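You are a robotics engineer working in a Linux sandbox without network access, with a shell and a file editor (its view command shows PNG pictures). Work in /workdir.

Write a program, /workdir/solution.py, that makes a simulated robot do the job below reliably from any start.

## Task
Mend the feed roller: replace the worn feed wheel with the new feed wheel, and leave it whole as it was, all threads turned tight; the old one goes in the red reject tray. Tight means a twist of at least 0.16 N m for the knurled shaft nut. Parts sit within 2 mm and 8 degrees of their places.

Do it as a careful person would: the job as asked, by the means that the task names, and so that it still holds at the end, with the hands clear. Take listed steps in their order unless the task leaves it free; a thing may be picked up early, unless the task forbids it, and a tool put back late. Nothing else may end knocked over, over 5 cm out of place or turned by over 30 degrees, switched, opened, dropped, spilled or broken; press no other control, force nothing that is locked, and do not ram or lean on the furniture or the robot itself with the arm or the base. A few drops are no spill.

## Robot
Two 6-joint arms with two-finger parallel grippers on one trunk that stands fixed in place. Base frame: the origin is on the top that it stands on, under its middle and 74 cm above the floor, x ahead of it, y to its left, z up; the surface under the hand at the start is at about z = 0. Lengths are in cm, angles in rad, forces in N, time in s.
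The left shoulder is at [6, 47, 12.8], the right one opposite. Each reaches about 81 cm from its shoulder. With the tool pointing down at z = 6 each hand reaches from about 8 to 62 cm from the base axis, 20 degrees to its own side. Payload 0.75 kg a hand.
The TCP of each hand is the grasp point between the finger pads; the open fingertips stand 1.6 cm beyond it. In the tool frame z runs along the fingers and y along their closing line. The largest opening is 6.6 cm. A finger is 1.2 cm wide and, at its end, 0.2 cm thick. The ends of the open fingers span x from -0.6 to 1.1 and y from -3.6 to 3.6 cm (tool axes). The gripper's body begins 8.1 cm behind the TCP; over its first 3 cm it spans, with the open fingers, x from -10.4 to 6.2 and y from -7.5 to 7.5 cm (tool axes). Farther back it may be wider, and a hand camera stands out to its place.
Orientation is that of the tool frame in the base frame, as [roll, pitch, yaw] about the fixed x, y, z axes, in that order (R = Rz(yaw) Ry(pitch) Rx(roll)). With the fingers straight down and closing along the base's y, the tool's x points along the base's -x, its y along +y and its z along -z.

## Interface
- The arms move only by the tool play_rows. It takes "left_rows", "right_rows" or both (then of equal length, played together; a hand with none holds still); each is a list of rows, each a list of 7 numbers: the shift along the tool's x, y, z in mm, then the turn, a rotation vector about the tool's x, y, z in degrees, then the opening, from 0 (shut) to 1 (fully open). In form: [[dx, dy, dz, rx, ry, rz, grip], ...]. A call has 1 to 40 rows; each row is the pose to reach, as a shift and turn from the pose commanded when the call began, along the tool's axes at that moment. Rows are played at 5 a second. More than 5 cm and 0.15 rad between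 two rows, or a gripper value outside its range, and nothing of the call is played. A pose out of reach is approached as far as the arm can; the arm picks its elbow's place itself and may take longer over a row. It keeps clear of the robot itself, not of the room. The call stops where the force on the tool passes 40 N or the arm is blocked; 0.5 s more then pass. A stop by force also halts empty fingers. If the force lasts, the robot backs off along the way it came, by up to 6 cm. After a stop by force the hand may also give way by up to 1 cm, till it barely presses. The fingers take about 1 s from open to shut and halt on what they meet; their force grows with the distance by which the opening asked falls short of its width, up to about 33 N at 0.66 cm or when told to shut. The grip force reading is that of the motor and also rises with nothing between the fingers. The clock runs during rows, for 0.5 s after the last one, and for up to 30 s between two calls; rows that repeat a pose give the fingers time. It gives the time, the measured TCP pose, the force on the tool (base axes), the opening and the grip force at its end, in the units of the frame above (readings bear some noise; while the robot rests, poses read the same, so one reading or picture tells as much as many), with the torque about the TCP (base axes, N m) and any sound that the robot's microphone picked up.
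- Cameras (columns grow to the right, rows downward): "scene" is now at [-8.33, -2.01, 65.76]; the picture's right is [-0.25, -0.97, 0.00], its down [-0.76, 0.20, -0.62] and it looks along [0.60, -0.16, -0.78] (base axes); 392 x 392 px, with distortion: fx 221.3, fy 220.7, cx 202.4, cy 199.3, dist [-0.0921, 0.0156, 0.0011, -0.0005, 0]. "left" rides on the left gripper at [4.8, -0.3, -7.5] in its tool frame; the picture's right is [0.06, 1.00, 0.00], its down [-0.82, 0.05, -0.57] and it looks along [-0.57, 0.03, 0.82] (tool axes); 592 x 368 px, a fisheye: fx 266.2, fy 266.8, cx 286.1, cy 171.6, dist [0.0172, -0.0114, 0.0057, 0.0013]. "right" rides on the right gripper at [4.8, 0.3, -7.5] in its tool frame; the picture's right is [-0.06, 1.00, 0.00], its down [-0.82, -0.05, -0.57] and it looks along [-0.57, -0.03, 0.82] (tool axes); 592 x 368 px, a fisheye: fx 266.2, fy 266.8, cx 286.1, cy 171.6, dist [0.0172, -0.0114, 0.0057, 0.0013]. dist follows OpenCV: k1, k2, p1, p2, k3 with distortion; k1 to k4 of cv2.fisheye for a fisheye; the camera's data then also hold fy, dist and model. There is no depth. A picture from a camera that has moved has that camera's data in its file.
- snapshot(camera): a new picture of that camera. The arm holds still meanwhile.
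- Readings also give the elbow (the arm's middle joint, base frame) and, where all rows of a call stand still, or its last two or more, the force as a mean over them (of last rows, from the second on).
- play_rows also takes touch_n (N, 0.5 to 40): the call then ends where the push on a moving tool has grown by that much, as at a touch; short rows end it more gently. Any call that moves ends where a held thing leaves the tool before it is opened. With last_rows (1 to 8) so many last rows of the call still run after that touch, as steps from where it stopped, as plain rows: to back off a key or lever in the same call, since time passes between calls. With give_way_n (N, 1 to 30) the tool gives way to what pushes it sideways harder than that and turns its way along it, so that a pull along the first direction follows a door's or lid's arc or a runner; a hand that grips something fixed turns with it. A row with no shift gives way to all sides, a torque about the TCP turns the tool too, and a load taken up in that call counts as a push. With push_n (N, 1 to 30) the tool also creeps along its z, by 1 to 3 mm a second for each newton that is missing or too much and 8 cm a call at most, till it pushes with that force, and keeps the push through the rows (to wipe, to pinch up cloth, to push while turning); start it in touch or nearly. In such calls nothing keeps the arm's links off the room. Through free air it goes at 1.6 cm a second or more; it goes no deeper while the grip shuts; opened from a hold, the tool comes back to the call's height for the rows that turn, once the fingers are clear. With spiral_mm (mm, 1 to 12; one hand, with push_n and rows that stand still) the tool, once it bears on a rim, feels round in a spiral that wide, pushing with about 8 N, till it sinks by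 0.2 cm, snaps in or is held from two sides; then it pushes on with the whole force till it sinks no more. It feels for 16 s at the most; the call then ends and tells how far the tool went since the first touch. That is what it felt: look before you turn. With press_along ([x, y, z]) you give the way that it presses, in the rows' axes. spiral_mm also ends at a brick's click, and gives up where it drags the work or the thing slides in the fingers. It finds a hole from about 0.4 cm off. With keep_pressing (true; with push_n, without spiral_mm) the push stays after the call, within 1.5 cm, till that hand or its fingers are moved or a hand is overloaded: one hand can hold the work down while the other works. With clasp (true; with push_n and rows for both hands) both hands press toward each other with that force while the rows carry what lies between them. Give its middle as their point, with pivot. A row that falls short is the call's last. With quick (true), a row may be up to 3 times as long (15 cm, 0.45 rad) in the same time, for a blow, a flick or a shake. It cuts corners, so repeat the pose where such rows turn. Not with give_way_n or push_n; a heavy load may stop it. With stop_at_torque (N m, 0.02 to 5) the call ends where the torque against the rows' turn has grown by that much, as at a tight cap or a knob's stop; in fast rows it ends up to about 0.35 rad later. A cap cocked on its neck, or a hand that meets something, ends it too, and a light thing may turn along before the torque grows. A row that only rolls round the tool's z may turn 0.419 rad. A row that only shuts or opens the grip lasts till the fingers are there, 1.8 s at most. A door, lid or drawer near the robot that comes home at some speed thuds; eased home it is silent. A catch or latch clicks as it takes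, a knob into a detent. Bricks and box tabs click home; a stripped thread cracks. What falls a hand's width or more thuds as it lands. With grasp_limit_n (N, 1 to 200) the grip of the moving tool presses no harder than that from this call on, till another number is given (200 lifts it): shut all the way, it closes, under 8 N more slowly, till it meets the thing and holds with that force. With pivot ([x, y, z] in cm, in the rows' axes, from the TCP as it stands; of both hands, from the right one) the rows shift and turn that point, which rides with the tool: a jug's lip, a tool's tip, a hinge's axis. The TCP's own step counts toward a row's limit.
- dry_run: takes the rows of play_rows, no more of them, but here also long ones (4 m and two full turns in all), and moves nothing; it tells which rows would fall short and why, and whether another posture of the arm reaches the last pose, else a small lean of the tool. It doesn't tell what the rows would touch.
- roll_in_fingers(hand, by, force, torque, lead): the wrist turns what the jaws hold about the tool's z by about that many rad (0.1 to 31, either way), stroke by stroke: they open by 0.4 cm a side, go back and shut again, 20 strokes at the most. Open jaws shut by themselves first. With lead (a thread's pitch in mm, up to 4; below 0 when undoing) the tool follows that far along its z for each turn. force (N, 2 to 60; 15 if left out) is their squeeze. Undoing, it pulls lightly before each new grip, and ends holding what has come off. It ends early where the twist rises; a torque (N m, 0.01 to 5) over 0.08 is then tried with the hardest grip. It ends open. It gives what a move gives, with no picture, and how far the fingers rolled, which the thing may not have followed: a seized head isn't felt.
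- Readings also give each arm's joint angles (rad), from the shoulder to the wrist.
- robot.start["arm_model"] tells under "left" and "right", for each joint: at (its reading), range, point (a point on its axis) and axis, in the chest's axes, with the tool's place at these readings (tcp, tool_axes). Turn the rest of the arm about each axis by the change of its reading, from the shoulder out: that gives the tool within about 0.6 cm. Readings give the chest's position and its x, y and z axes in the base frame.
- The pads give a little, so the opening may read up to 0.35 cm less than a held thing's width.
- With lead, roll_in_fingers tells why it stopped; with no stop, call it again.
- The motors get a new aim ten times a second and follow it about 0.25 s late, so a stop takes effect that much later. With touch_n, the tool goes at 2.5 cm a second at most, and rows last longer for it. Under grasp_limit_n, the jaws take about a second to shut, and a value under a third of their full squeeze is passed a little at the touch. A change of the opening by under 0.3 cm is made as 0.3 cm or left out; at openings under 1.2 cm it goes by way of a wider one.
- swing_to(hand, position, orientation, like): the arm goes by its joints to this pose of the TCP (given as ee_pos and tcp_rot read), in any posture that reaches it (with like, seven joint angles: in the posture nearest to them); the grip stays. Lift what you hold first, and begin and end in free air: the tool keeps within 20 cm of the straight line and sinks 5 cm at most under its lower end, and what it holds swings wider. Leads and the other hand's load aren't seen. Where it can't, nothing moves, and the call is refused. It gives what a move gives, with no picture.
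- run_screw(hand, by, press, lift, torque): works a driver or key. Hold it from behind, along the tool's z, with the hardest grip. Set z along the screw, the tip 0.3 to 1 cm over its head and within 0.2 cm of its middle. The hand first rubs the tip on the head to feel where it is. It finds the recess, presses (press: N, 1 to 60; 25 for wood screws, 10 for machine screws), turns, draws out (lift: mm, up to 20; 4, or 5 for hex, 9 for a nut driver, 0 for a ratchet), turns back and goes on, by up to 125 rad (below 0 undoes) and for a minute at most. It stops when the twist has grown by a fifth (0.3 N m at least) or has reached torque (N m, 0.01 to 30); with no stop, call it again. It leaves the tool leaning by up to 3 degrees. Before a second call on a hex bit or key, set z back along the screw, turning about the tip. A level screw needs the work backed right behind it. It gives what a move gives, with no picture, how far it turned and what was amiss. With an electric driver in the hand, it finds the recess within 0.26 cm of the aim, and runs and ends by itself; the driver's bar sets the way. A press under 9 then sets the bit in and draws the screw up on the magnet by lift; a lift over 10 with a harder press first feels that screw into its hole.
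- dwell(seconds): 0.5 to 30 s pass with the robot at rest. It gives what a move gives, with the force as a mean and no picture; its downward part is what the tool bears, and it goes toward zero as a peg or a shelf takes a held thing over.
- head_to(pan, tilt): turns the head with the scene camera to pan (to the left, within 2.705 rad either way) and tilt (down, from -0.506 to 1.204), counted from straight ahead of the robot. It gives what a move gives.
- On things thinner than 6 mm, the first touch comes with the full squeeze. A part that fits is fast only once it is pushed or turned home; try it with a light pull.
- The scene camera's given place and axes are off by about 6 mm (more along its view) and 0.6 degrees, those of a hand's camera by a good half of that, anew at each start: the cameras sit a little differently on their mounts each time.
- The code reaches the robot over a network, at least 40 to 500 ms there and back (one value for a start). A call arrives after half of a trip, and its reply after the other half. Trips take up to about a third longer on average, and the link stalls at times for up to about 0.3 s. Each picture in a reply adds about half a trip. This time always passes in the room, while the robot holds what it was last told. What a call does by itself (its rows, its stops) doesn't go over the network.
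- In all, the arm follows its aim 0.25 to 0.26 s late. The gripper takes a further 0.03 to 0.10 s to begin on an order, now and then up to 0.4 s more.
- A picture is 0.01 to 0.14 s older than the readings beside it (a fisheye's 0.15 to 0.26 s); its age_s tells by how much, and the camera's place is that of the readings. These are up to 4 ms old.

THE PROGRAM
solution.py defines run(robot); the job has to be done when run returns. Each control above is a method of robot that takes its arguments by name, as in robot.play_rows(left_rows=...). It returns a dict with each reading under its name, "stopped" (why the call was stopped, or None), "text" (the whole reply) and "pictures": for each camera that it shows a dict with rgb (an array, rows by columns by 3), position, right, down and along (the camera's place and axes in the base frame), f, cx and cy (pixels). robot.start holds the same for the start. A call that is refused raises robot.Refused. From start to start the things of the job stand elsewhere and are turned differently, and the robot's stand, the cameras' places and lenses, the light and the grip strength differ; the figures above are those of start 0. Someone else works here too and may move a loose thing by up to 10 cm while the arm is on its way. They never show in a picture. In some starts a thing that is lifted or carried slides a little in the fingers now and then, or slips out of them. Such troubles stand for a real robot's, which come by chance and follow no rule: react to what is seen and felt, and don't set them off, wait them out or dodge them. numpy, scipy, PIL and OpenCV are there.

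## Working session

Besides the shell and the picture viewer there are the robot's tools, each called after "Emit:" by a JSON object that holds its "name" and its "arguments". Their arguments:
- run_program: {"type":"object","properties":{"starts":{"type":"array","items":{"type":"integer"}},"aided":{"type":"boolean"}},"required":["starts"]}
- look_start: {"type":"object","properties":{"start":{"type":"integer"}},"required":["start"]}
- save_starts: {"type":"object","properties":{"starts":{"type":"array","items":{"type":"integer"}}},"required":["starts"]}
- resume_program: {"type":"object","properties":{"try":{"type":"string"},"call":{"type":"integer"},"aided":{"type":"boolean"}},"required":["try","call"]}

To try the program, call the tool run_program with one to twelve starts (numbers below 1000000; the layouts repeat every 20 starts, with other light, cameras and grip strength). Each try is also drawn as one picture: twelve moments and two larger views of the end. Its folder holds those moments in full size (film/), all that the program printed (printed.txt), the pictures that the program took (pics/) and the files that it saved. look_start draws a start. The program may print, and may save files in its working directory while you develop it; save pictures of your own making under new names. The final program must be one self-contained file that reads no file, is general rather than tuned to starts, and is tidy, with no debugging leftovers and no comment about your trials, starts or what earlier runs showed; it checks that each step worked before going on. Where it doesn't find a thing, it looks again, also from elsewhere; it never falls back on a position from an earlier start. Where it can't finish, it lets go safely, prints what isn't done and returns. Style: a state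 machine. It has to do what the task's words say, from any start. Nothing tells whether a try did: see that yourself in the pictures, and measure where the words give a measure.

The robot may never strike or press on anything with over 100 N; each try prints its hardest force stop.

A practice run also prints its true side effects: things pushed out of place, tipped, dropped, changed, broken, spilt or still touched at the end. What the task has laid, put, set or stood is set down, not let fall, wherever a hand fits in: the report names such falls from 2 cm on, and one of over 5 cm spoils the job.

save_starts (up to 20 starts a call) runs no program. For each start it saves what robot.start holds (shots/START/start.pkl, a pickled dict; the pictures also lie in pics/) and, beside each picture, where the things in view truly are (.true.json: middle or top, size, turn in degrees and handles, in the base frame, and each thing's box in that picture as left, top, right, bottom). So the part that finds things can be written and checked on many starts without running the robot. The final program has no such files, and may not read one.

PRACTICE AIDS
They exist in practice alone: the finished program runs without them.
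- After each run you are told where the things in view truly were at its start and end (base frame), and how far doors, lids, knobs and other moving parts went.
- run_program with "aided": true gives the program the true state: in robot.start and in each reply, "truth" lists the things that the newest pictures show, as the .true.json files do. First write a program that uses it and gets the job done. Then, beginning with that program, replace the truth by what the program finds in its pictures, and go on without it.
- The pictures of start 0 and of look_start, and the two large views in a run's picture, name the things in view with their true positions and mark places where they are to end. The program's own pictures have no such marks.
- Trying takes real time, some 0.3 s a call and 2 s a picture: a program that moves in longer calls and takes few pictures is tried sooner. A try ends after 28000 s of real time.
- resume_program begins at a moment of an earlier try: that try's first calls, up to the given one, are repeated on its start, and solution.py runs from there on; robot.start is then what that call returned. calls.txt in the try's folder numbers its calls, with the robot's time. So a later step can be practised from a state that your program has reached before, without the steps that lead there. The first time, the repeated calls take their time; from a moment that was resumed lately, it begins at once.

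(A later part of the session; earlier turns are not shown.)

View /tmp/m_right.png

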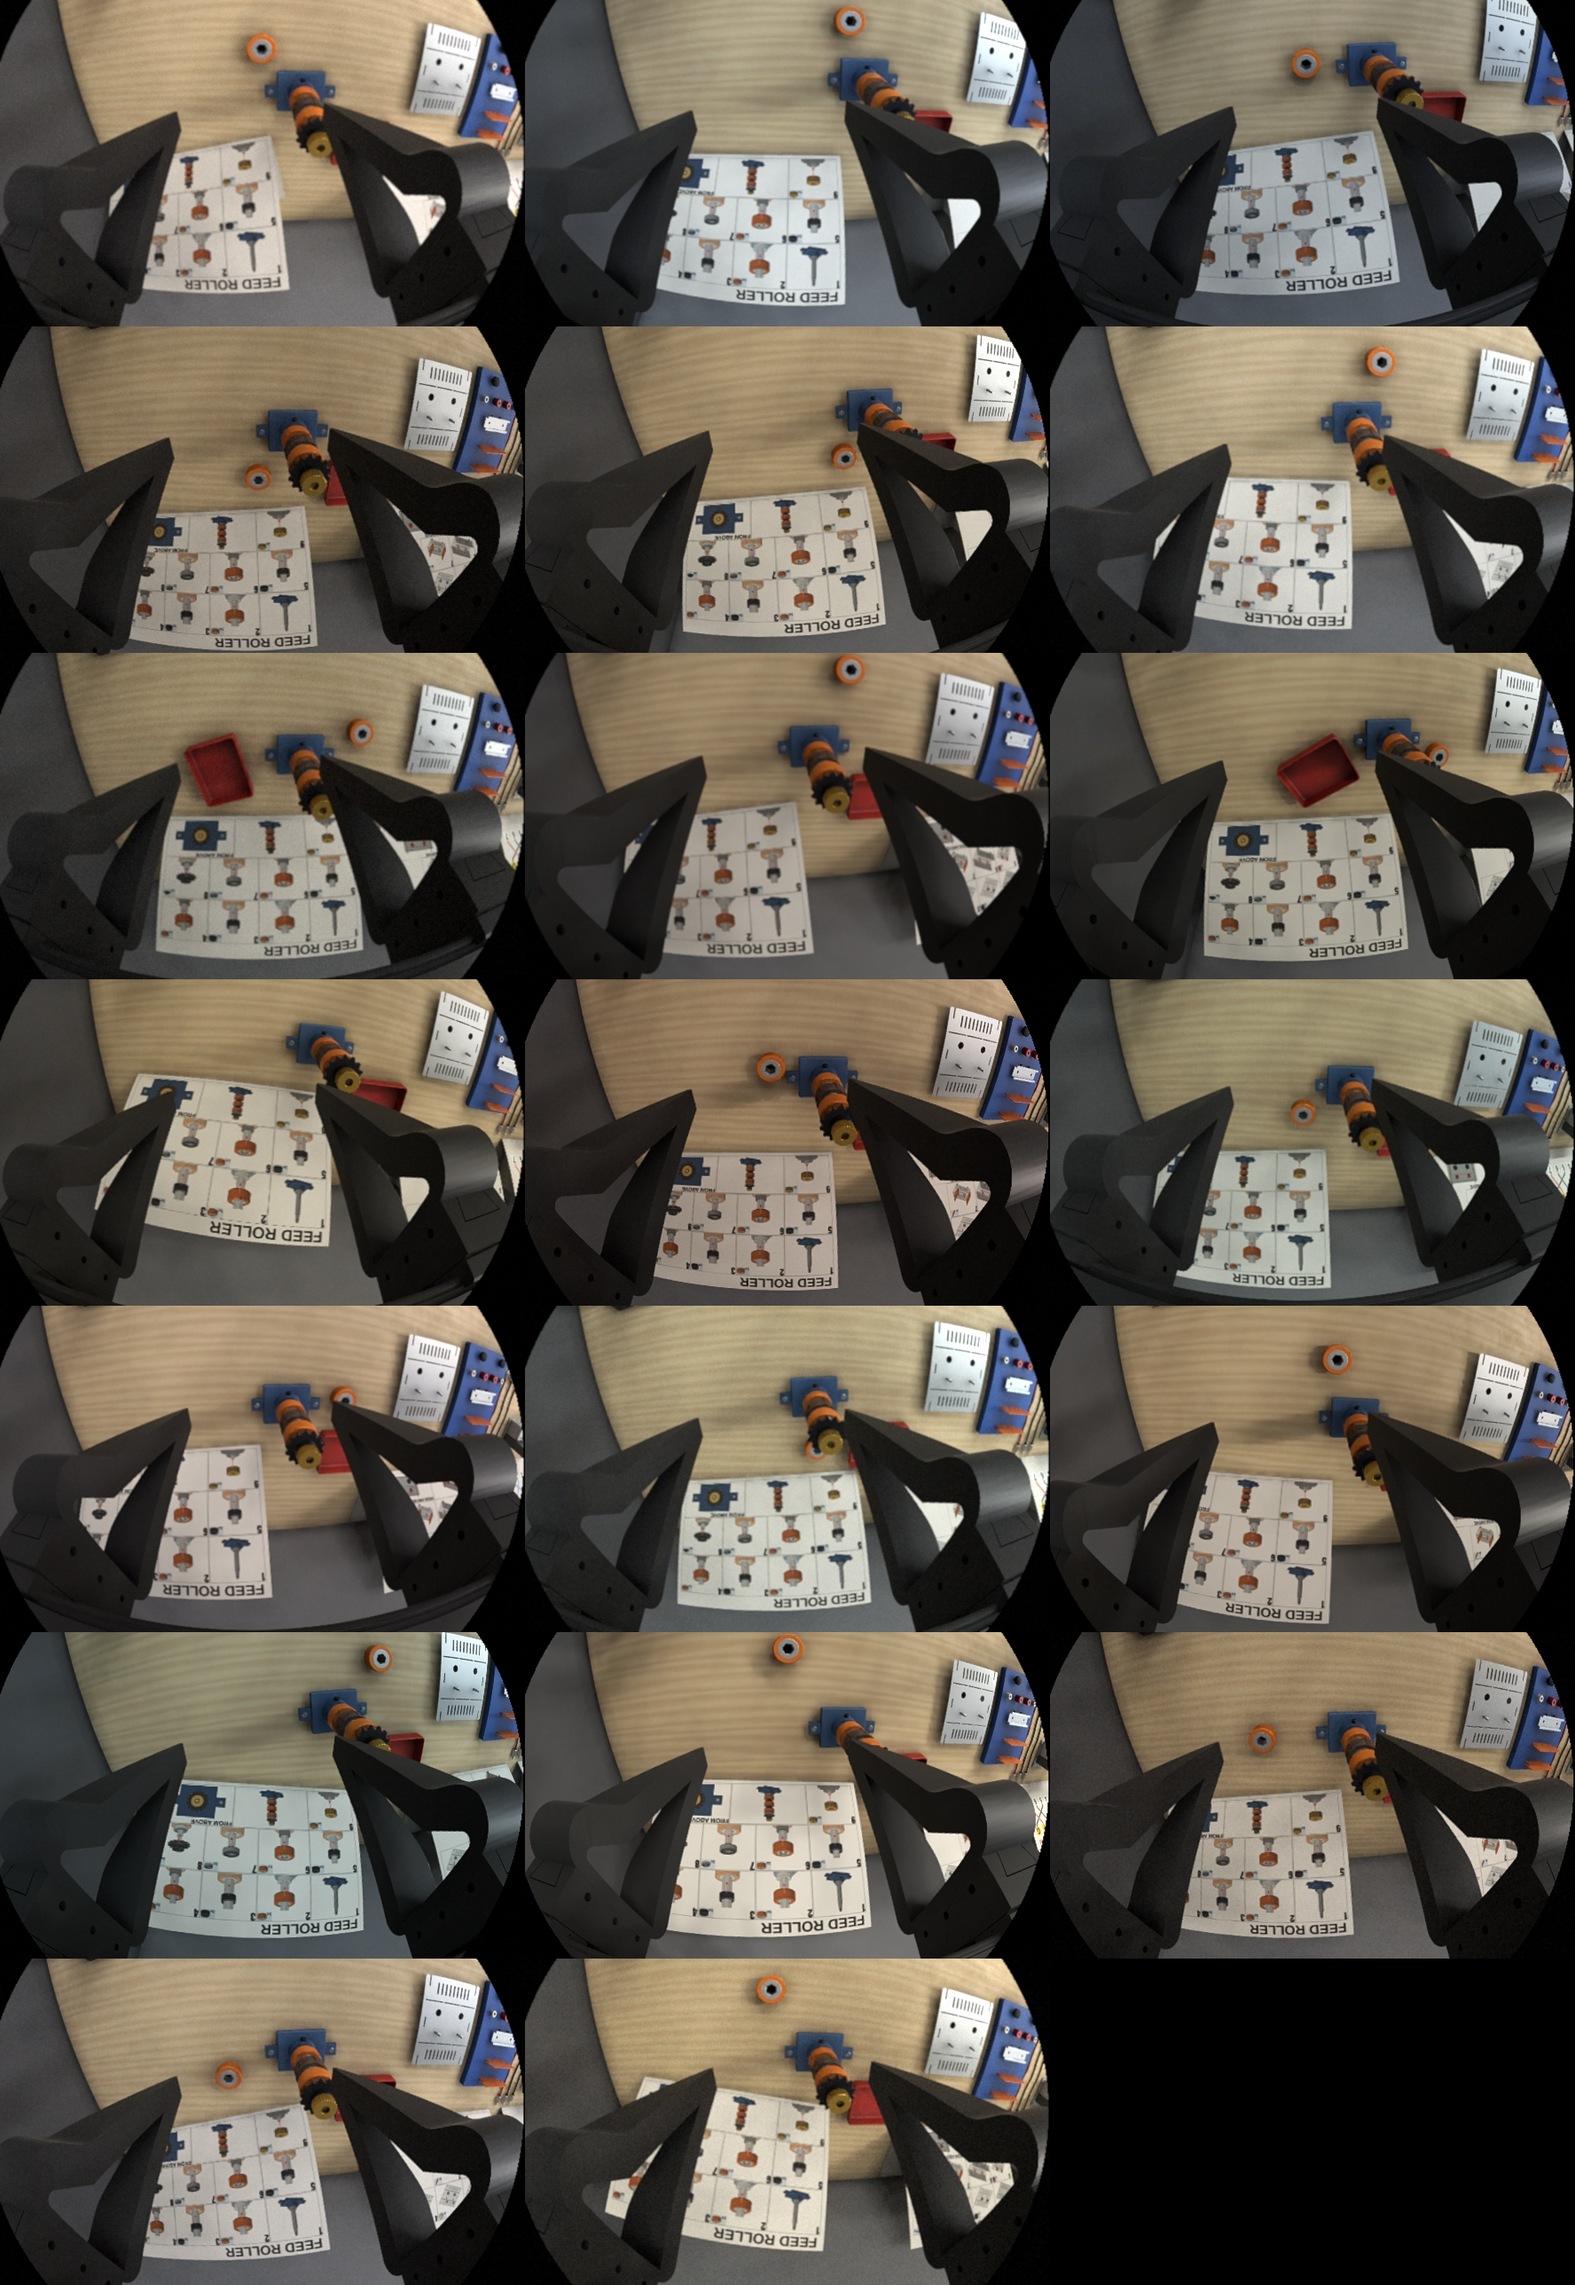

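```bash
cd /workdir; python3 -c "
from PIL import Image
a=Image.open('shots/12/pics/000_scene.png').crop((80,150,300,330)).resize((1100,900),Image.BICUBIC)
b=Image.open('shots/8/pics/000_right.png').crop((160,170,420,368)).rotate(180).resize((1170,891),Image.BICUBIC)
M=Image.new('RGB',(2270,900)); M.paste(a,(0,0)); M.paste(b,(1100,0)); M.save('/tmp/a.png')
"
```

```text
(no output)
```

View /tmp/a.png

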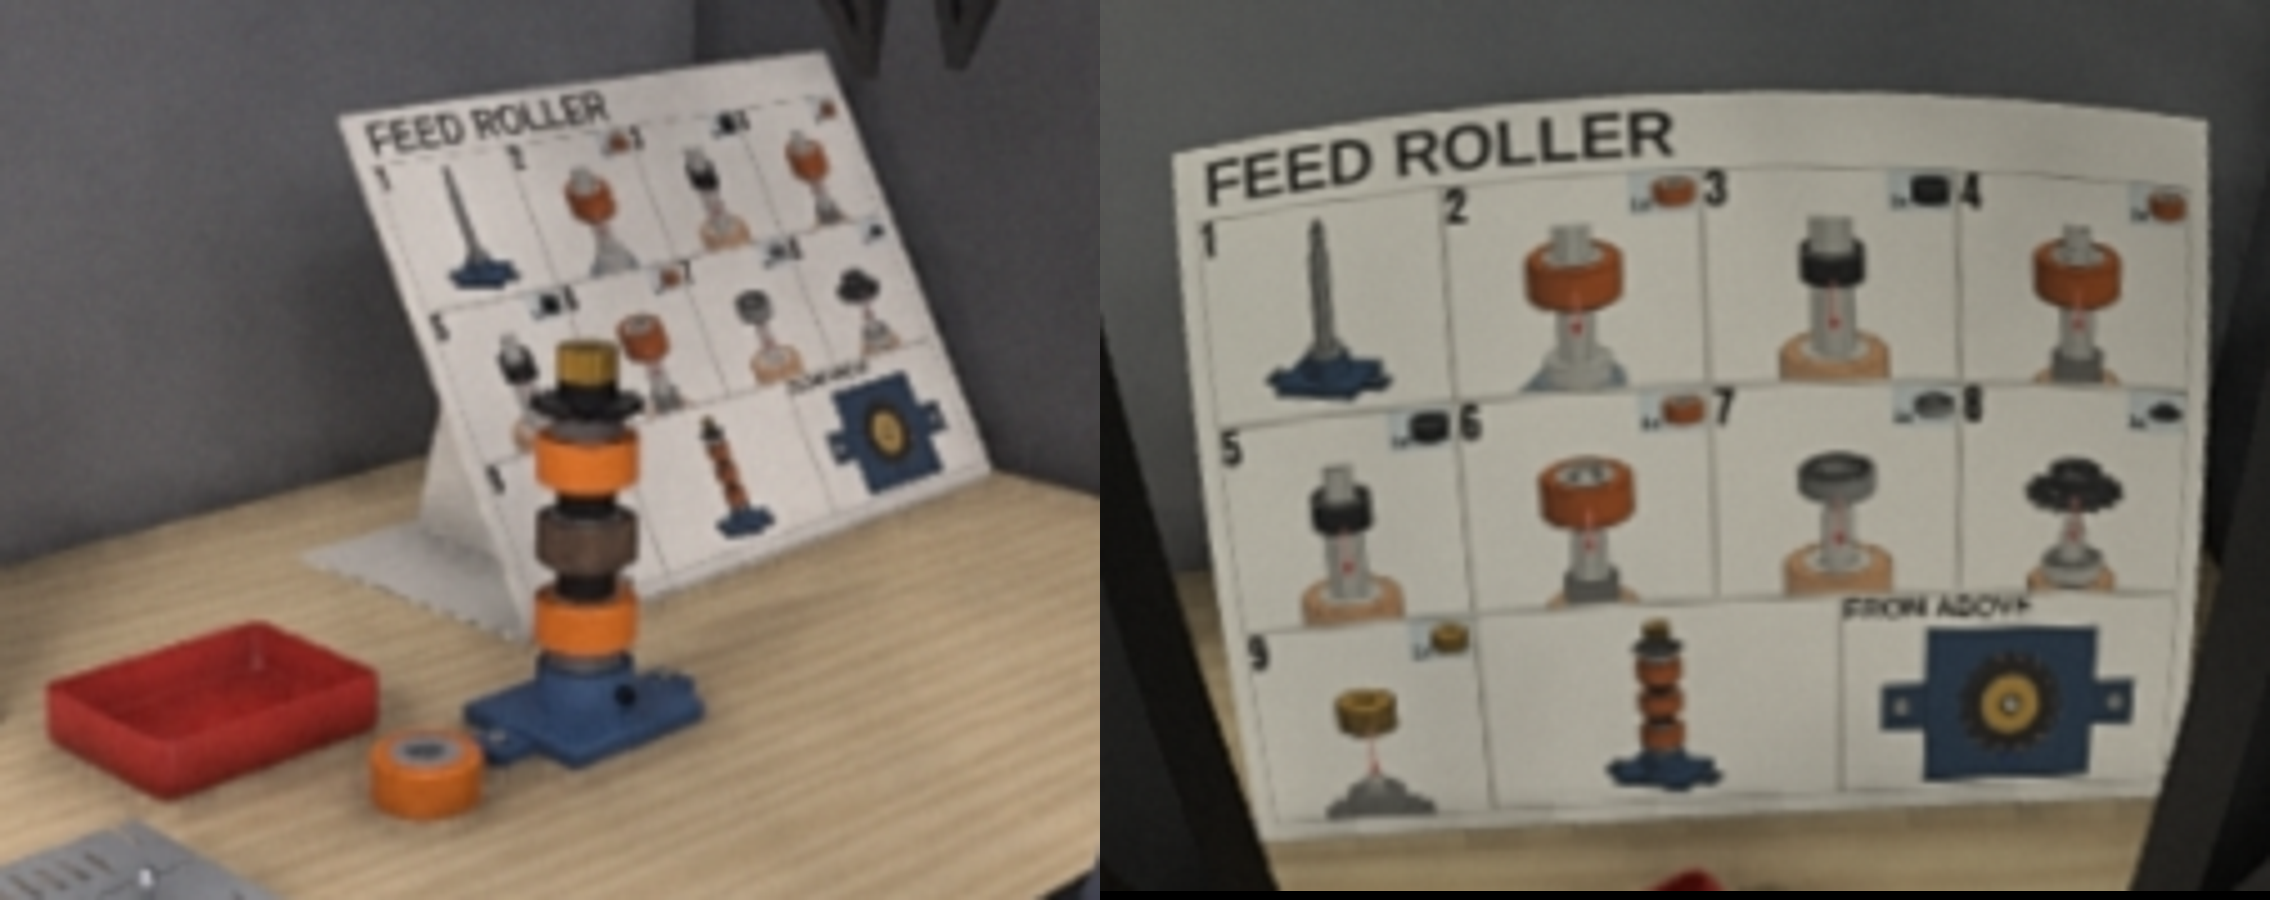

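```bash
mkdir -p /workdir/dev && cd /workdir && cat > dev/base.py <<'EOF'
import numpy as np, pickle, math
from scipy.spatial.transform import Rotation as Rot
def rpy(r): return Rot.from_euler('xyz', r).as_matrix()
def down(yaw=0.0, pitch=0.0):
    """tool down, yaw about z (deg), pitch: fingers tilt toward tool -x"""
    R0=np.array([[-1.,0,0],[0,1,0],[0,0,-1]])
    return Rot.from_euler('z',yaw,degrees=True).as_matrix()@R0@Rot.from_euler('y',pitch,degrees=True).as_matrix()
class Arm:
    def __init__(s,robot):
        s.r=robot; s.last=robot.start; s.log=[('start',{},robot.start)]
        s.p=np.array(robot.start['right_ee_pos'],float); s.R=rpy(robot.start['right_tcp_rot']); s.g=1.0
    def call(s,name,**k):
        out=getattr(s.r,name)(**k); s.last=out; s.log.append((name,k,out)); return out
    def go(s,p=None,R=None,g=None,step=2.0,astep=0.12,hold=0,**k):
        p=s.p if p is None else np.array(p,float); R=s.R if R is None else R; g=s.g if g is None else g
        d=s.R.T@(p-s.p); w=Rot.from_matrix(s.R.T@R).as_rotvec()
        n=int(max(1,math.ceil(np.linalg.norm(d)/step),math.ceil(np.linalg.norm(w)/astep)))
        rows=[[*(d*10*i/n),*(np.degrees(w)*i/n),g] for i in range(1,n+1)]
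        rows+= [rows[-1]]*hold
        out=s.call('play_rows',right_rows=[[float(x) for x in r] for r in rows],**k)
        s.p,s.R,s.g=p,R,g
        return out
    def snap(s,c='right'): return s.call('snapshot',camera=c)
    def save(s): pickle.dump(s.log,open('log.pkl','wb'))
EOF
cat > dev/e1.py <<'EOF'
def run(robot):
    a=Arm(robot)
    T={t['name']:t for t in robot.start['truth']} if isinstance(robot.start['truth'],list) else robot.start['truth']
    print(type(robot.start['truth']))
    n=np.array(T['knurled shaft nut']['centre'])
    try:
        o=a.go(n+[0,0,10],down(0),hold=2); print(o['text']); print(o.keys(), o['pictures'].keys())
        o=a.snap(); print(o['text']); print(o.keys())
        for dp,yaw,pitch in [([0,0,5],0,0),([0,0,5],45,0),([0,0,5],90,0),([0,0,5],-45,0),([-8,0,0],0,0),([-8,0,-6],0,0),([-10,0,-8],0,-30),([-10,-10,0],45,0),([-10,-10,10],45,30)]:
            o=a.go(n+dp,down(yaw,pitch),hold=2)
            print(dp,yaw,pitch,'err',np.round(np.array(o['right_ee_pos'])-a.p,2),np.round(Rot.from_matrix(rpy(o['right_tcp_rot'])@a.R.T).as_rotvec(degrees=True),2),o['right_wrist_force'],o['right_moment'],o['stopped'],o['time'])
            if 'right' not in o['pictures']: a.snap()
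    finally:
        a.save()
EOF
cat dev/base.py dev/e1.py > solution.py
```

```text
(no output)
```

Emit:
{"name": "run_program", "arguments": {"starts": [0], "aided": true}}

```text
start 0: the program ran to its end; ended at 27 s after 20 calls; force stops 0; side effects: none; picture: runs/002_start0/film.png
truly, at the start (base frame, cm): feed wheel middle [39.6, -14.5, 5.6], turned -90.0 degrees; wheel spacer middle [39.6, -14.5, 7.6], turned -90.0 degrees; feed wheel middle [31.3, -21.6, 1.2], turned 110.0 degrees; wheel spacer middle [39.6, -14.5, 11.6], turned -90.0 degrees; feed wheel middle [39.6, -14.5, 13.6], turned -90.0 degrees; ball bearing middle [39.6, -14.5, 15.4], turned -90.0 degrees; chain sprocket middle [39.6, -14.5, 16.8], turned -90.0 degrees; knurled shaft nut middle [39.6, -14.5, 18.3], turned -90.0 degrees; worn feed wheel middle [39.6, -14.5, 9.6], turned -90.0 degrees; red reject tray top [50.6, -0.5, 0.4], turned -90.0 degrees; rail thumb nut middle [28.6, 41.5, 2.7], turned -90.0 degrees; terminal rail middle [34.1, 39.0, 3.1], turned -90.0 degrees; rail thumb nut middle [28.6, 36.5, 2.7], turned -90.0 degrees; housing end plate middle [40.6, 39.0, 3.4], turned -90.0 degrees; cable grommet middle [23.9, 34.0, 2.7], turned -90.0 degrees; housing parts board middle [35.1, 39.0, 1.3], turned -90.0 degrees
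truly, at the end (base frame, cm): feed wheel middle [39.6, -14.5, 5.6], turned -90.0 degrees; wheel spacer middle [39.6, -14.5, 7.6], turned -90.0 degrees; feed wheel middle [31.3, -21.6, 1.2], turned 110.0 degrees; wheel spacer middle [39.6, -14.5, 11.6], turned -90.0 degrees; feed wheel middle [39.6, -14.5, 13.6], turned -90.0 degrees; ball bearing middle [39.6, -14.5, 15.4], turned -90.0 degrees; chain sprocket middle [39.6, -14.5, 16.8], turned -90.0 degrees; knurled shaft nut middle [39.6, -14.5, 18.3], turned -90.0 degrees; worn feed wheel middle [39.6, -14.5, 9.6], turned -90.0 degrees; red reject tray top [50.6, -0.5, 0.4], turned -90.0 degrees; rail thumb nut middle [28.6, 41.5, 2.7], turned -90.0 degrees; terminal rail middle [34.1, 39.0, 3.1], turned -90.0 degrees; rail thumb nut middle [28.6, 36.5, 2.7], turned -90.0 degrees; housing end plate middle [40.6, 39.0, 3.4], turned -90.0 degrees; cable grommet middle [23.9, 34.0, 2.7], turned -90.0 degrees; housing parts board middle [35.1, 39.0, 1.3], turned -90.0 degrees
<class 'list'>
time: 2.6
left_ee_pos: [30.06, 47.02, 33.84]
left_tcp_rot: [-3.141, -0.005, 3.138]
left_wrist_force: [-1.0, 0.2, -1.0]
left_mean force: [-0.48, -0.37, -0.59]
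left_moment: [0.01, -0.08, 0.0]
left_width: 6.59
left_finger_force: 0.1
left_joint angles: [0.0, -0.321, 0.0, 1.529, 0.0, 1.941, -0.005]
left_elbow: [2.21, 47.01, 43.1]
right_ee_pos: [39.46, -14.64, 28.51]
right_tcp_rot: [3.138, 0.003, -3.141]
right_wrist_force: [-4.5, -4.3, -3.2]
right_mean force: [-4.57, -4.36, -4.2]
right_moment: [0.02, -0.08, 0.0]
right_width: 6.59
right_finger_force: 0.1
right_joint angles: [0.768, 0.464, 0.0, 0.71, 0.0, 1.962, 0.768]
right_elbow: [19.5, -33.91, 36.91]
right joints allow a turn about the tool's z of: [2.269, -3.665]
chest position: [-0.0, 0.01, 12.81]
chest axes: [[1.0, 0.0, 0.0], [0.0, 1.0, 0.0], [0.0, 0.0, 1.0]]
head pan, tilt: [-0.257, 0.897]
dict_keys(['stopped', 'text', 'time', 'left_ee_pos', 'left_tcp_rot', 'left_wrist_force', 'left_mean force', 'left_moment', 'left_width', 'left_finger_force', 'left_joint angles', 'left_elbow', 'right_ee_pos', 'right_tcp_rot', 'right_wrist_force', 'right_mean force', 'right_moment', 'right_width', 'right_finger_force', 'right_joint angles', 'right_elbow', "right joints allow a turn about the tool's z of", 'chest position', 'chest axes', 'head pan, tilt', 'truth', 'pictures']) dict_keys([])
taken
dict_keys(['stopped', 'text', 'taken', 'truth', 'pictures'])
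[0, 0, 5] 0 0 err [ 0.24  0.21 -1.42] [-1.24  1.2  -0.02] [5.2, 5.7, 2.7] [-0.06, 0.07, 0.01] None 4.5
[0, 0, 5] 45 0 err [ 0.18  0.11 -1.35] [-1.36  1.24 -0.27] [-0.9, -0.1, -1.7] [0.09, -0.04, -0.01] None 7.2
[0, 0, 5] 90 0 err [ 0.24  0.1  -1.25] [-1.2   1.07 -0.19] [0.4, 0.7, -1.3] [0.08, -0.02, 0.01] None 9.9
[0, 0, 5] -45 0 err [ 0.18  0.12 -1.05] [-1.    0.99  0.16] [3.7, 4.7, 1.4] [-0.02, 0.1, 0.01] None 15.2
[-8, 0, 0] 0 0 err [ 0.25 -0.03 -1.01] [-1.06  0.92 -0.31] [4.6, 4.5, 1.4] [-0.08, 0.02, 0.01] None 17.9
[-8, 0, -6] 0 0 err [ 0.2  -0.02  0.61] [ 0.72 -0.52 -0.09] [0.7, 0.5, 2.1] [-0.07, 0.0, 0.04] None 19.8
[-10, 0, -8] 0 -30 err [ 0.13 -0.12 -0.8 ] [-1.22  0.43 -0.38] [1.9, 3.6, -0.9] [-0.05, 0.07, -0.06] None 22.0
[-10, -10, 0] 45 0 err [-0.06  0.01 -0.68] [-0.62  0.75 -0.1 ] [-0.7, 1.0, -1.8] [0.03, -0.08, -0.03] None 24.9
[-10, -10, 10] 45 30 err [-0.16 -0.23 -0.75] [ 2.45 -2.06 -0.26] [-3.5, -3.1, -3.0] [0.09, -0.04, -0.01] None 26.8
```

```bash
cd /workdir; ls -R runs/002_start0 | head -60; cat runs/002_start0/calls.txt | head; cat > dev/mont.py <<'EOF'
import sys,glob
from PIL import Image, ImageDraw
def mont(files,out,n=3,scale=1.0,crop=None):
    ims=[Image.open(f).convert('RGB') for f in files]
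    if crop: ims=[i.crop(crop) for i in ims]
    w=int(max(i.width for i in ims)*scale); h=int(max(i.height for i in ims)*scale)
    M=Image.new('RGB',(w*n,h*((len(ims)+n-1)//n)))
    for k,(im,f) in enumerate(zip(ims,files)):
        im=im.resize((int(im.width*scale),int(im.height*scale)),Image.BICUBIC)
        ImageDraw.Draw(im).text((3,3),f.split('/')[-1][:-4],fill=(0,255,0))
        M.paste(im,((k%n)*w,(k//n)*h))
    M.save(out)
if __name__=='__main__':
    import argparse
    p=argparse.ArgumentParser(); p.add_argument('f',nargs='+'); p.add_argument('-o',default='/tmp/a.png'); p.add_argument('-n',type=int,default=3); p.add_argument('-s',type=float,default=1); p.add_argument('-c',default=None)
    a=p.parse_args(); mont(a.f,a.o,a.n,a.s,tuple(map(int,a.c.split(','))) if a.c else None)
EOF
python3 dev/mont.py $(ls runs/002_start0/pics/*right.png | tail -9)
```

```text
runs/002_start0:
calls.txt
film
film.png
log.pkl
pics
printed.txt
solution.py

runs/002_start0/film:
00_0s.png
01_0s.png
02_7s.png
03_7s.png
04_7s.png
05_15s.png
06_15s.png
07_22s.png
08_22s.png
09_22s.png
10_27s.png
11_27s.png

runs/002_start0/pics:
000_left.json
000_left.png
000_right.json
000_right.png
000_scene.json
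000_scene.png
002_right.json
002_right.png
004_right.json
004_right.png
007_right.json
007_right.png
009_right.json
009_right.png
012_right.json
012_right.png
014_right.json
014_right.png
016_right.json
016_right.png
019_right.json
019_right.png
021_right.json
021_right.png
023_right.json
023_right.png
1 2.6 s play_rows
2 2.8 s snapshot
3 4.5 s play_rows
4 4.7 s snapshot
5 7.2 s play_rows
6 7.4 s snapshot
7 9.9 s play_rows
8 10.1 s snapshot
9 15.2 s play_rows
10 15.3 s snapshot
```

View /tmp/a.png

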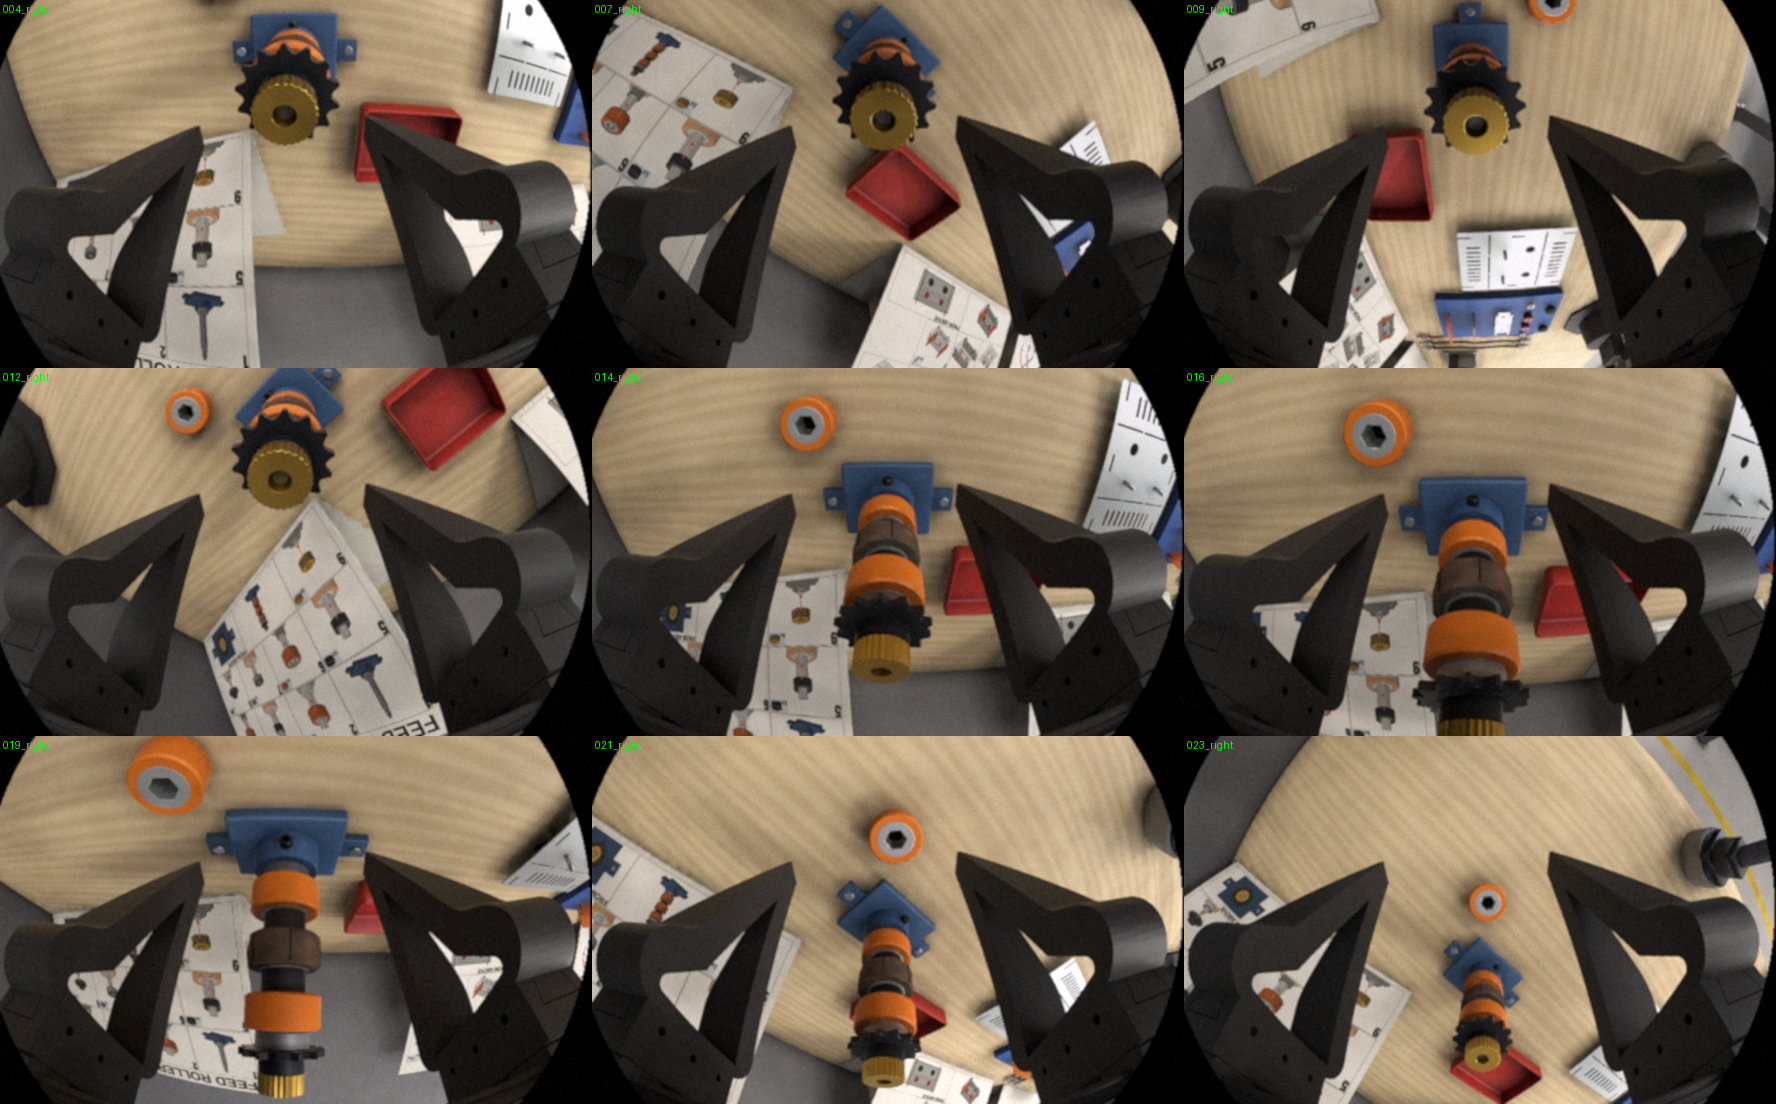

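```bash
cd /workdir; cat > dev/cam.py <<'EOF'
import numpy as np, cv2
from scipy.spatial.transform import Rotation as Rot
def project(pic,P,pose=None):
    if pose is None:
        R=np.stack([pic['right'],pic['down'],pic['along']],1); t=np.array(pic['position'])
    else: R,t=pose
    X=(np.asarray(P,float)-t)@R
    return projc(pic,X)
def projc(pic,X):
    k=pic['dist']
    if pic['model']=='fisheye':
        r=np.hypot(X[...,0],X[...,1]); th=np.arctan2(r,X[...,2]); t2=th*th
        d=th*(1+t2*(k[0]+t2*(k[1]+t2*(k[2]+t2*k[3]))))/np.maximum(r,1e-9)
        return np.stack([pic['cx']+pic['f']*d*X[...,0],pic['cy']+pic['fy']*d*X[...,1]],-1)
    x=X[...,0]/X[...,2]; y=X[...,1]/X[...,2]; r2=x*x+y*y
    g=1+r2*(k[0]+r2*(k[1]+r2*k[4]))
    xd=x*g+2*k[2]*x*y+k[3]*(r2+2*x*x); yd=y*g+k[2]*(r2+2*y*y)+2*k[3]*x*y
    return np.stack([pic['cx']+pic['f']*xd,pic['cy']+pic['fy']*yd],-1)
def circle(c,r,z,n=72):
    a=np.linspace(0,2*np.pi,n+1); return np.stack([c[0]+r*np.cos(a),c[1]+r*np.sin(a),np.full(n+1,z)],1)
def draw(img,uv,S,col=(0,255,0),off=(0,0)):
    cv2.polylines(img,[np.round(((uv-off+0.5)*S-0.5)*16).astype(np.int32)],False,col,1,cv2.LINE_AA,4)
EOF
cat > /tmp/t.py <<'EOF'
import sys; sys.path.insert(0,'/workdir/dev')
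from cam import *
import pickle
L=pickle.load(open('runs/002_start0/log.pkl','rb'))
pics=[(o['pictures']['right'],o['truth']) for n,k,o in L if 'right' in o['pictures']]
outs=[]
for i in [2,4,7,8]:
    p,T=pics[i]; S=3
    img=cv2.resize(p['rgb'][:,180:400],None,fx=S,fy=S,interpolation=cv2.INTER_CUBIC)
    img=(255*(img/255.)**0.7).astype(np.uint8)
    for t in T:
        if t['name'] in('knurled shaft nut','feed wheel'):
            draw(img,project(p,circle(t['centre'],t['size'][0]/2,t['foot_top_z'][1])),S,off=(180,0))
    outs.append(img)
cv2.imwrite('/tmp/a.png',np.hstack(outs)[...,::-1])
print(pics[2][1][:3])
EOF
python3 /tmp/t.py
```

```text
[{'name': 'feed wheel', 'centre': [39.6, -14.5, 5.6], 'size': [5.0, 5.0, 2.4], 'yaw': -90.0, 'tilt': 0, 'foot_top_z': [4.4, 6.8]}, {'name': 'wheel spacer', 'centre': [39.6, -14.5, 7.6], 'size': [3.0, 3.0, 1.6], 'yaw': -90.0, 'tilt': 0, 'foot_top_z': [6.8, 8.4]}, {'name': 'feed wheel', 'centre': [31.3, -21.6, 1.2], 'size': [5.0, 5.0, 2.4], 'yaw': 110.0, 'tilt': 0, 'foot_top_z': [0.0, 2.4]}]
```

View /tmp/a.png

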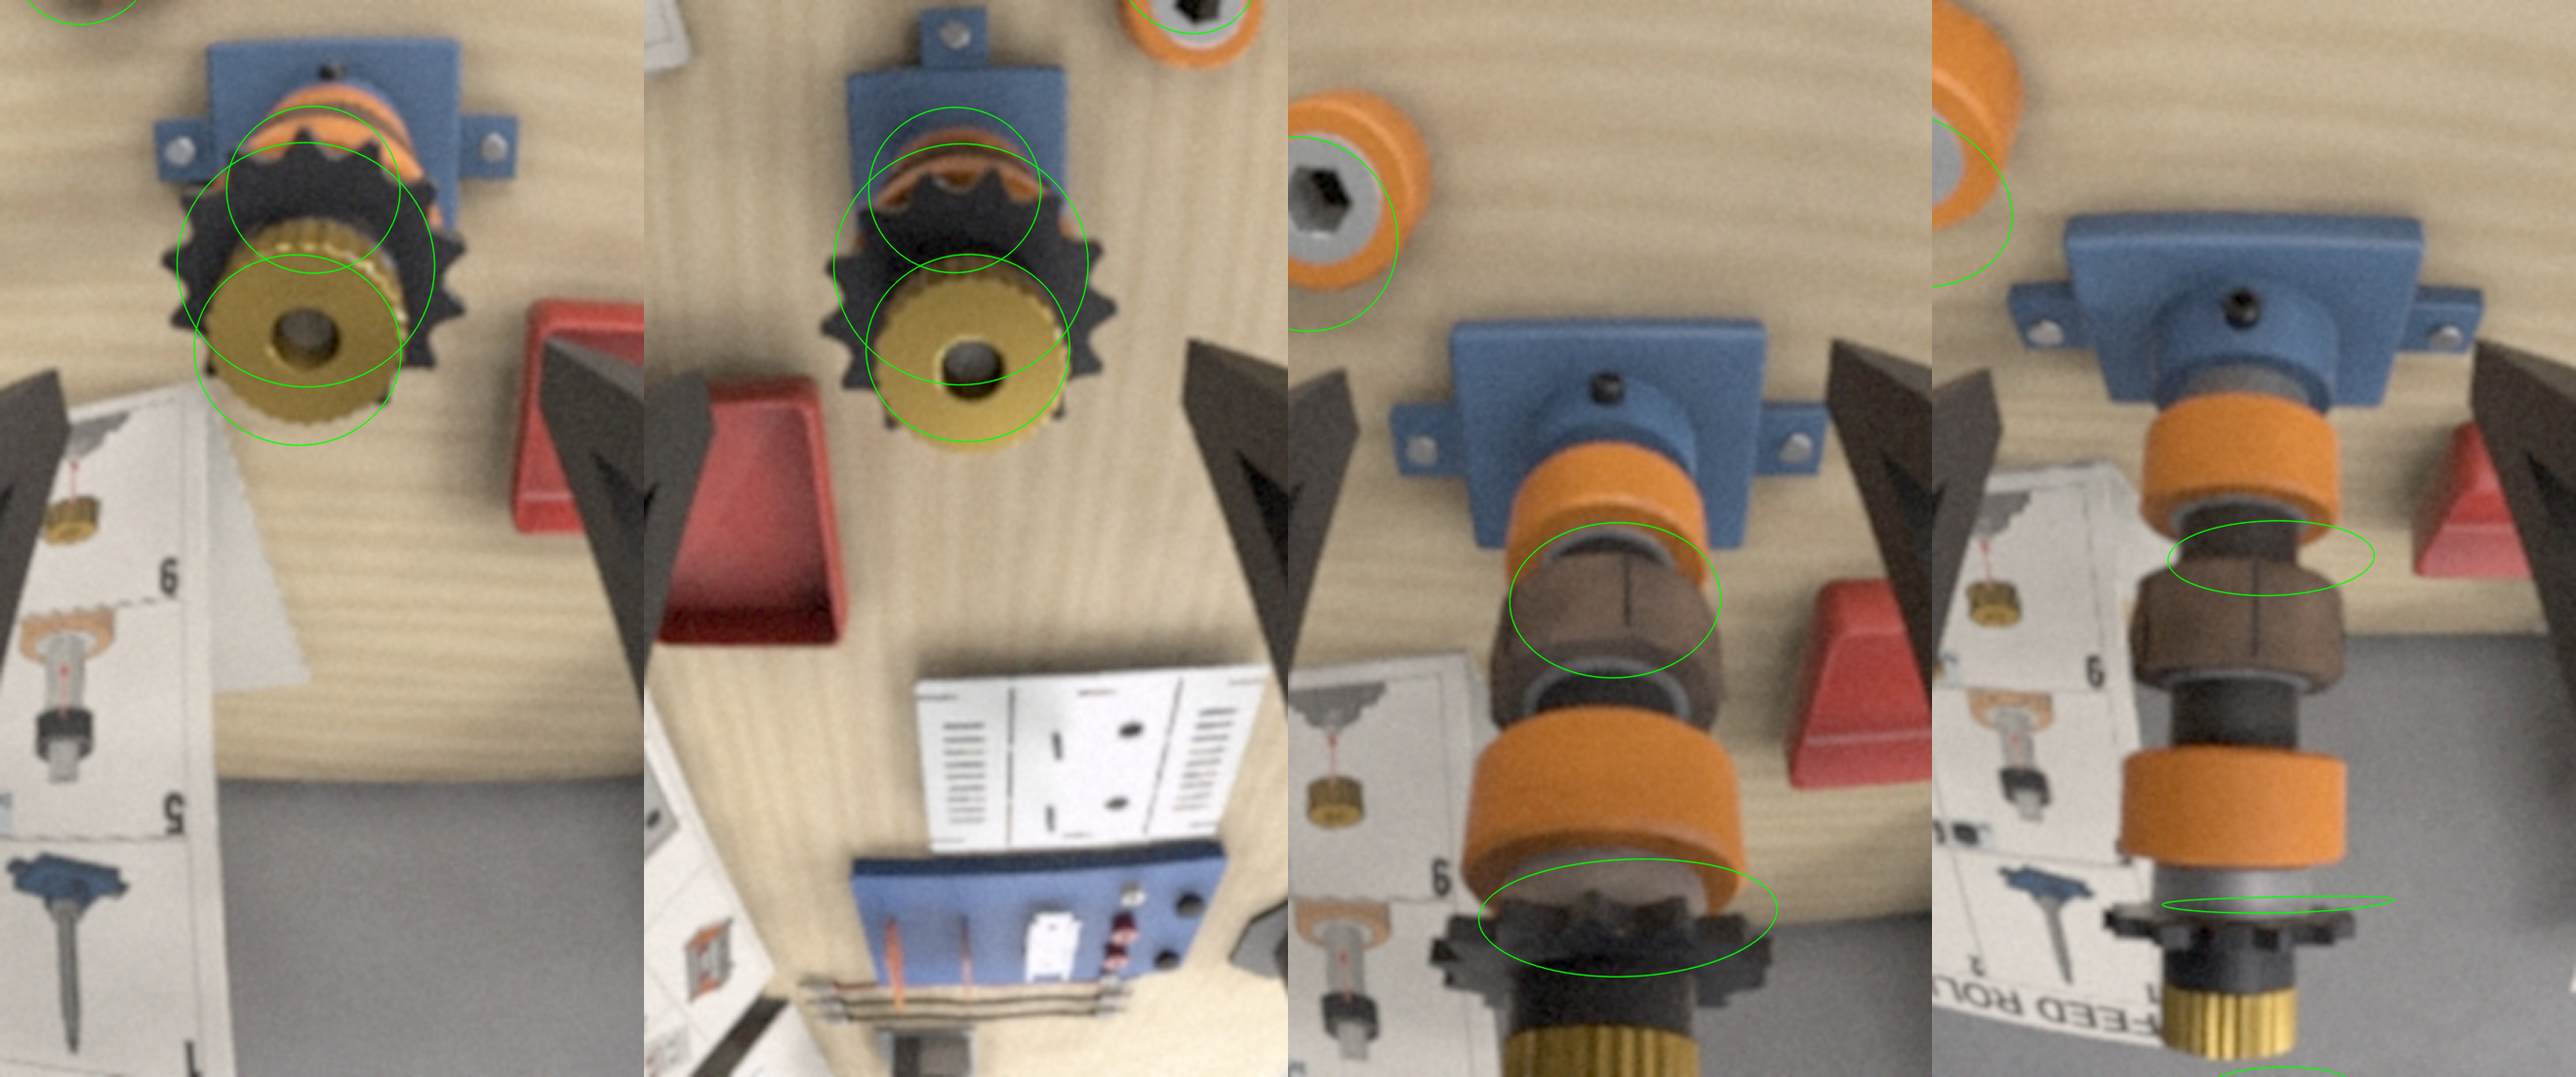

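```bash
cd /workdir; cat > dev/kin.py <<'EOF'
import numpy as np
from scipy.spatial.transform import Rotation as Rot
JI=[0,1,3,4,5,6]
def rot(v):
    a=np.sqrt(v[0]*v[0]+v[1]*v[1]+v[2]*v[2])
    if a<1e-12: return np.eye(3)
    x,y,z=v[0]/a,v[1]/a,v[2]/a; K=np.array([[0,-z,y],[z,0,-x],[-y,x,0]])
    return np.eye(3)+np.sin(a)*K+(1-np.cos(a))*K@K
class Kin:
    def __init__(s,start):
        m=start['arm_model']['right']; c=np.array(start['chest position'])
        s.at=np.array(m['at'])[JI]; s.pt=np.array(m['point'])[JI]+[0,0,12.8]; ax=np.array(m['axis'])[JI]; s.ax=ax/np.linalg.norm(ax,axis=1)[:,None]
        s.tcp=np.array(m['tcp'])+[0,0,12.8]; s.R=Rot.from_matrix(np.array(m['tool_axes']).T).as_matrix()
    def fk(s,q,jac=False):
        R=np.eye(3); t=np.zeros(3); A=[];P=[]
        for i in range(6):
            A.append(R@s.ax[i]); P.append(R@s.pt[i]+t)
            Ri=rot(s.ax[i]*(q[i]-s.at[i])); t=t+R@(s.pt[i]-Ri@s.pt[i]); R=R@Ri
        p=R@s.tcp+t; Rt=R@s.R
        if jac:
            A=np.array(A);P=np.array(P)
            return p,Rt,np.vstack([np.cross(A,p-P).T,A.T]),A,P
        return p,Rt
    def ik(s,p,R,q):
        q=np.array(q,float)
        for _ in range(30):
            p0,R0,J,_,_=s.fk(q,True)
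            e=np.r_[p-p0,Rot.from_matrix(R@R0.T).as_rotvec()]
            dq=np.linalg.solve(J,e); m=np.abs(dq).max()
            q+=dq*min(1,0.4/max(m,1e-9))
            if m<1e-7: break
        return q
EOF
cat > /tmp/t.py <<'EOF'
import sys; sys.path.insert(0,'/workdir/dev')
from kin import *
import pickle
np.set_printoptions(precision=4,suppress=True,linewidth=200)
L=pickle.load(open('runs/002_start0/log.pkl','rb'))
K=Kin(L[0][2])
for n,k,o in L:
    if 'right_ee_pos' in o:
        q=np.array(o['right_joint angles'])[JI]
        p,R=K.fk(q); Rr=Rot.from_euler('xyz',o['right_tcp_rot']).as_matrix()
        print(q,p-o['right_ee_pos'],Rot.from_matrix(R@Rr.T).as_rotvec())
        last=(np.array(o['right_ee_pos']),Rr)
    if 'right' in o['pictures']:
        c=o['pictures']['right']; p,R=last
        print('     cam',R.T@(c['position']-p),R.T@c['right'],R.T@c['along'])
for s in range(6):
    d=pickle.load(open(f'shots/{s}/start.pkl','rb')); K=Kin(d)
    c=d['pictures']['right']; p=np.array(d['right_ee_pos']); R=Rot.from_euler('xyz',d['right_tcp_rot']).as_matrix()
    print(s,R.T@(c['position']-p),R.T@c['right'],R.T@c['along'],c['f'],c['fy'],c['cx'],c['cy'],c['dist'], K.fk(np.array([0,0,1.5,0,1.5,0]))[0])
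EOF
python3 /tmp/t.py
```

```text
[0.855 0.007 1.175 0.    1.969 0.853] [ 0.0067 -0.0038 -0.009 ] [-0.0004  0.0003  0.0017]
     cam [ 4.7772  0.2992 -7.4083] [-0.06    0.9982 -0.0009] [-0.5732 -0.0338  0.8187]
[0.768 0.464 0.71  0.    1.962 0.768] [ 0.0178 -0.0353  0.0784] [ 0.0004 -0.0019 -0.0013]
     cam [ 4.7876  0.3395 -7.4132] [-0.0604  0.9982 -0.001 ] [-0.5738 -0.0339  0.8183]
[0.768 0.431 0.995 0.    1.745 0.768] [ 0.0069 -0.0289  0.0567] [ 0.0013 -0.0008 -0.0004]
     cam [ 4.7874  0.3167 -7.4397] [-0.0599  0.9982 -0.0026] [-0.5733 -0.0322  0.8187]
[ 0.768  0.429  0.997 -0.002  1.747 -0.012] [ 0.0286 -0.0134  0.0236] [ 0.0011 -0.0011 -0.0017]
     cam [ 4.7534  0.3059 -7.4422] [-0.0608  0.9982 -0.0018] [-0.5759 -0.0335  0.8168]
[ 0.768  0.428  0.997 -0.002  1.747 -0.801] [-0.0432 -0.0062 -0.0294] [-0.0007  0.0018  0.0005]
     cam [ 4.7482  0.284  -7.4579] [-0.0597  0.9983 -0.0002] [-0.5753 -0.0342  0.8172]
[0.768 0.426 0.993 0.    1.747 1.55 ] [ 0.0236  0.0175 -0.0187] [ 0.0001 -0.0005 -0.0001]
     cam [ 4.8281  0.334  -7.3904] [-0.0599  0.9982 -0.    ] [-0.5729 -0.0344  0.8188]
[0.897 0.215 1.477 0.002 1.477 0.902] [-0.0069 -0.0503 -0.0412] [-0.0015  0.0017 -0.0005]
     cam [ 4.7821  0.356  -7.4223] [-0.0593  0.9982 -0.0012] [-0.5737 -0.0331  0.8183]
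[0.899 0.218 1.621 0.002 1.29  0.901] [-0.0005  0.0157 -0.0272] [-0.0014  0.0018 -0.0017]
     cam [ 4.7638  0.3458 -7.4194] [-0.061   0.9982 -0.0004] [-0.5726 -0.0348  0.8191]
[ 1.171  0.124  1.969 -0.606  0.948  1.506] [-0.0015  0.0186  0.0064] [ 0.0003 -0.0007  0.0012]
     cam [ 4.7964  0.3019 -7.3982] [-0.0612  0.9981 -0.0013] [-0.5743 -0.0342  0.8179]
[ 0.763 -0.082  1.841  0.     1.401 -0.021] [ 0.0187  0.0148 -0.0136] [-0.0012 -0.0005 -0.0003]
     cam [ 4.7517  0.3287 -7.4098] [-0.0606  0.9982 -0.0009] [-0.5741 -0.0342  0.818 ]
[ 0.763  0.194  1.234 -0.005  2.182 -0.023] [-0.0301 -0.0004 -0.0132] [ 0.0005 -0.0003  0.0011]
     cam [ 4.7391  0.2945 -7.4297] [-0.0601  0.9982 -0.0005] [-0.5745 -0.0342  0.8177]
0 [ 4.7772  0.2992 -7.4083] [-0.06    0.9982 -0.0009] [-0.5732 -0.0338  0.8187] 266.2 266.8 286.1 171.6 [ 0.0172 -0.0114  0.0057  0.0013] [ 44.7106 -47.001   25.1537]
1 [ 4.7612  0.3262 -7.3888] [-0.0613  0.9981 -0.0018] [-0.5739 -0.0337  0.8182] 266.2 266.8 286.1 171.6 [ 0.0172 -0.0114  0.0057  0.0013] [ 44.7068 -46.9916  25.1537]
2 [ 4.8793  0.2985 -7.4313] [-0.06    0.9982  0.0005] [-0.5739 -0.0348  0.8182] 266.2 266.8 286.1 171.6 [ 0.0172 -0.0114  0.0057  0.0013] [ 44.7073 -46.9985  25.1511]
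3 [ 4.7518  0.2412 -7.4178] [-0.0596  0.9982 -0.001 ] [-0.5728 -0.0334  0.819 ] 266.2 266.8 286.1 171.6 [ 0.0172 -0.0114  0.0057  0.0013] [ 44.7007 -46.9979  25.1572]
4 [ 4.7465  0.3187 -7.3986] [-0.0592  0.9982  0.0003] [-0.5727 -0.0343  0.8191] 266.2 266.8 286.1 171.6 [ 0.0172 -0.0114  0.0057  0.0013] [ 44.7072 -46.9955  25.1569]
5 [ 4.8563  0.3317 -7.3785] [-0.0616  0.998  -0.0021] [-0.5741 -0.0338  0.8181] 266.2 266.8 286.1 171.6 [ 0.0172 -0.0114  0.0057  0.0013] [ 44.7074 -47.0035  25.1484]
```

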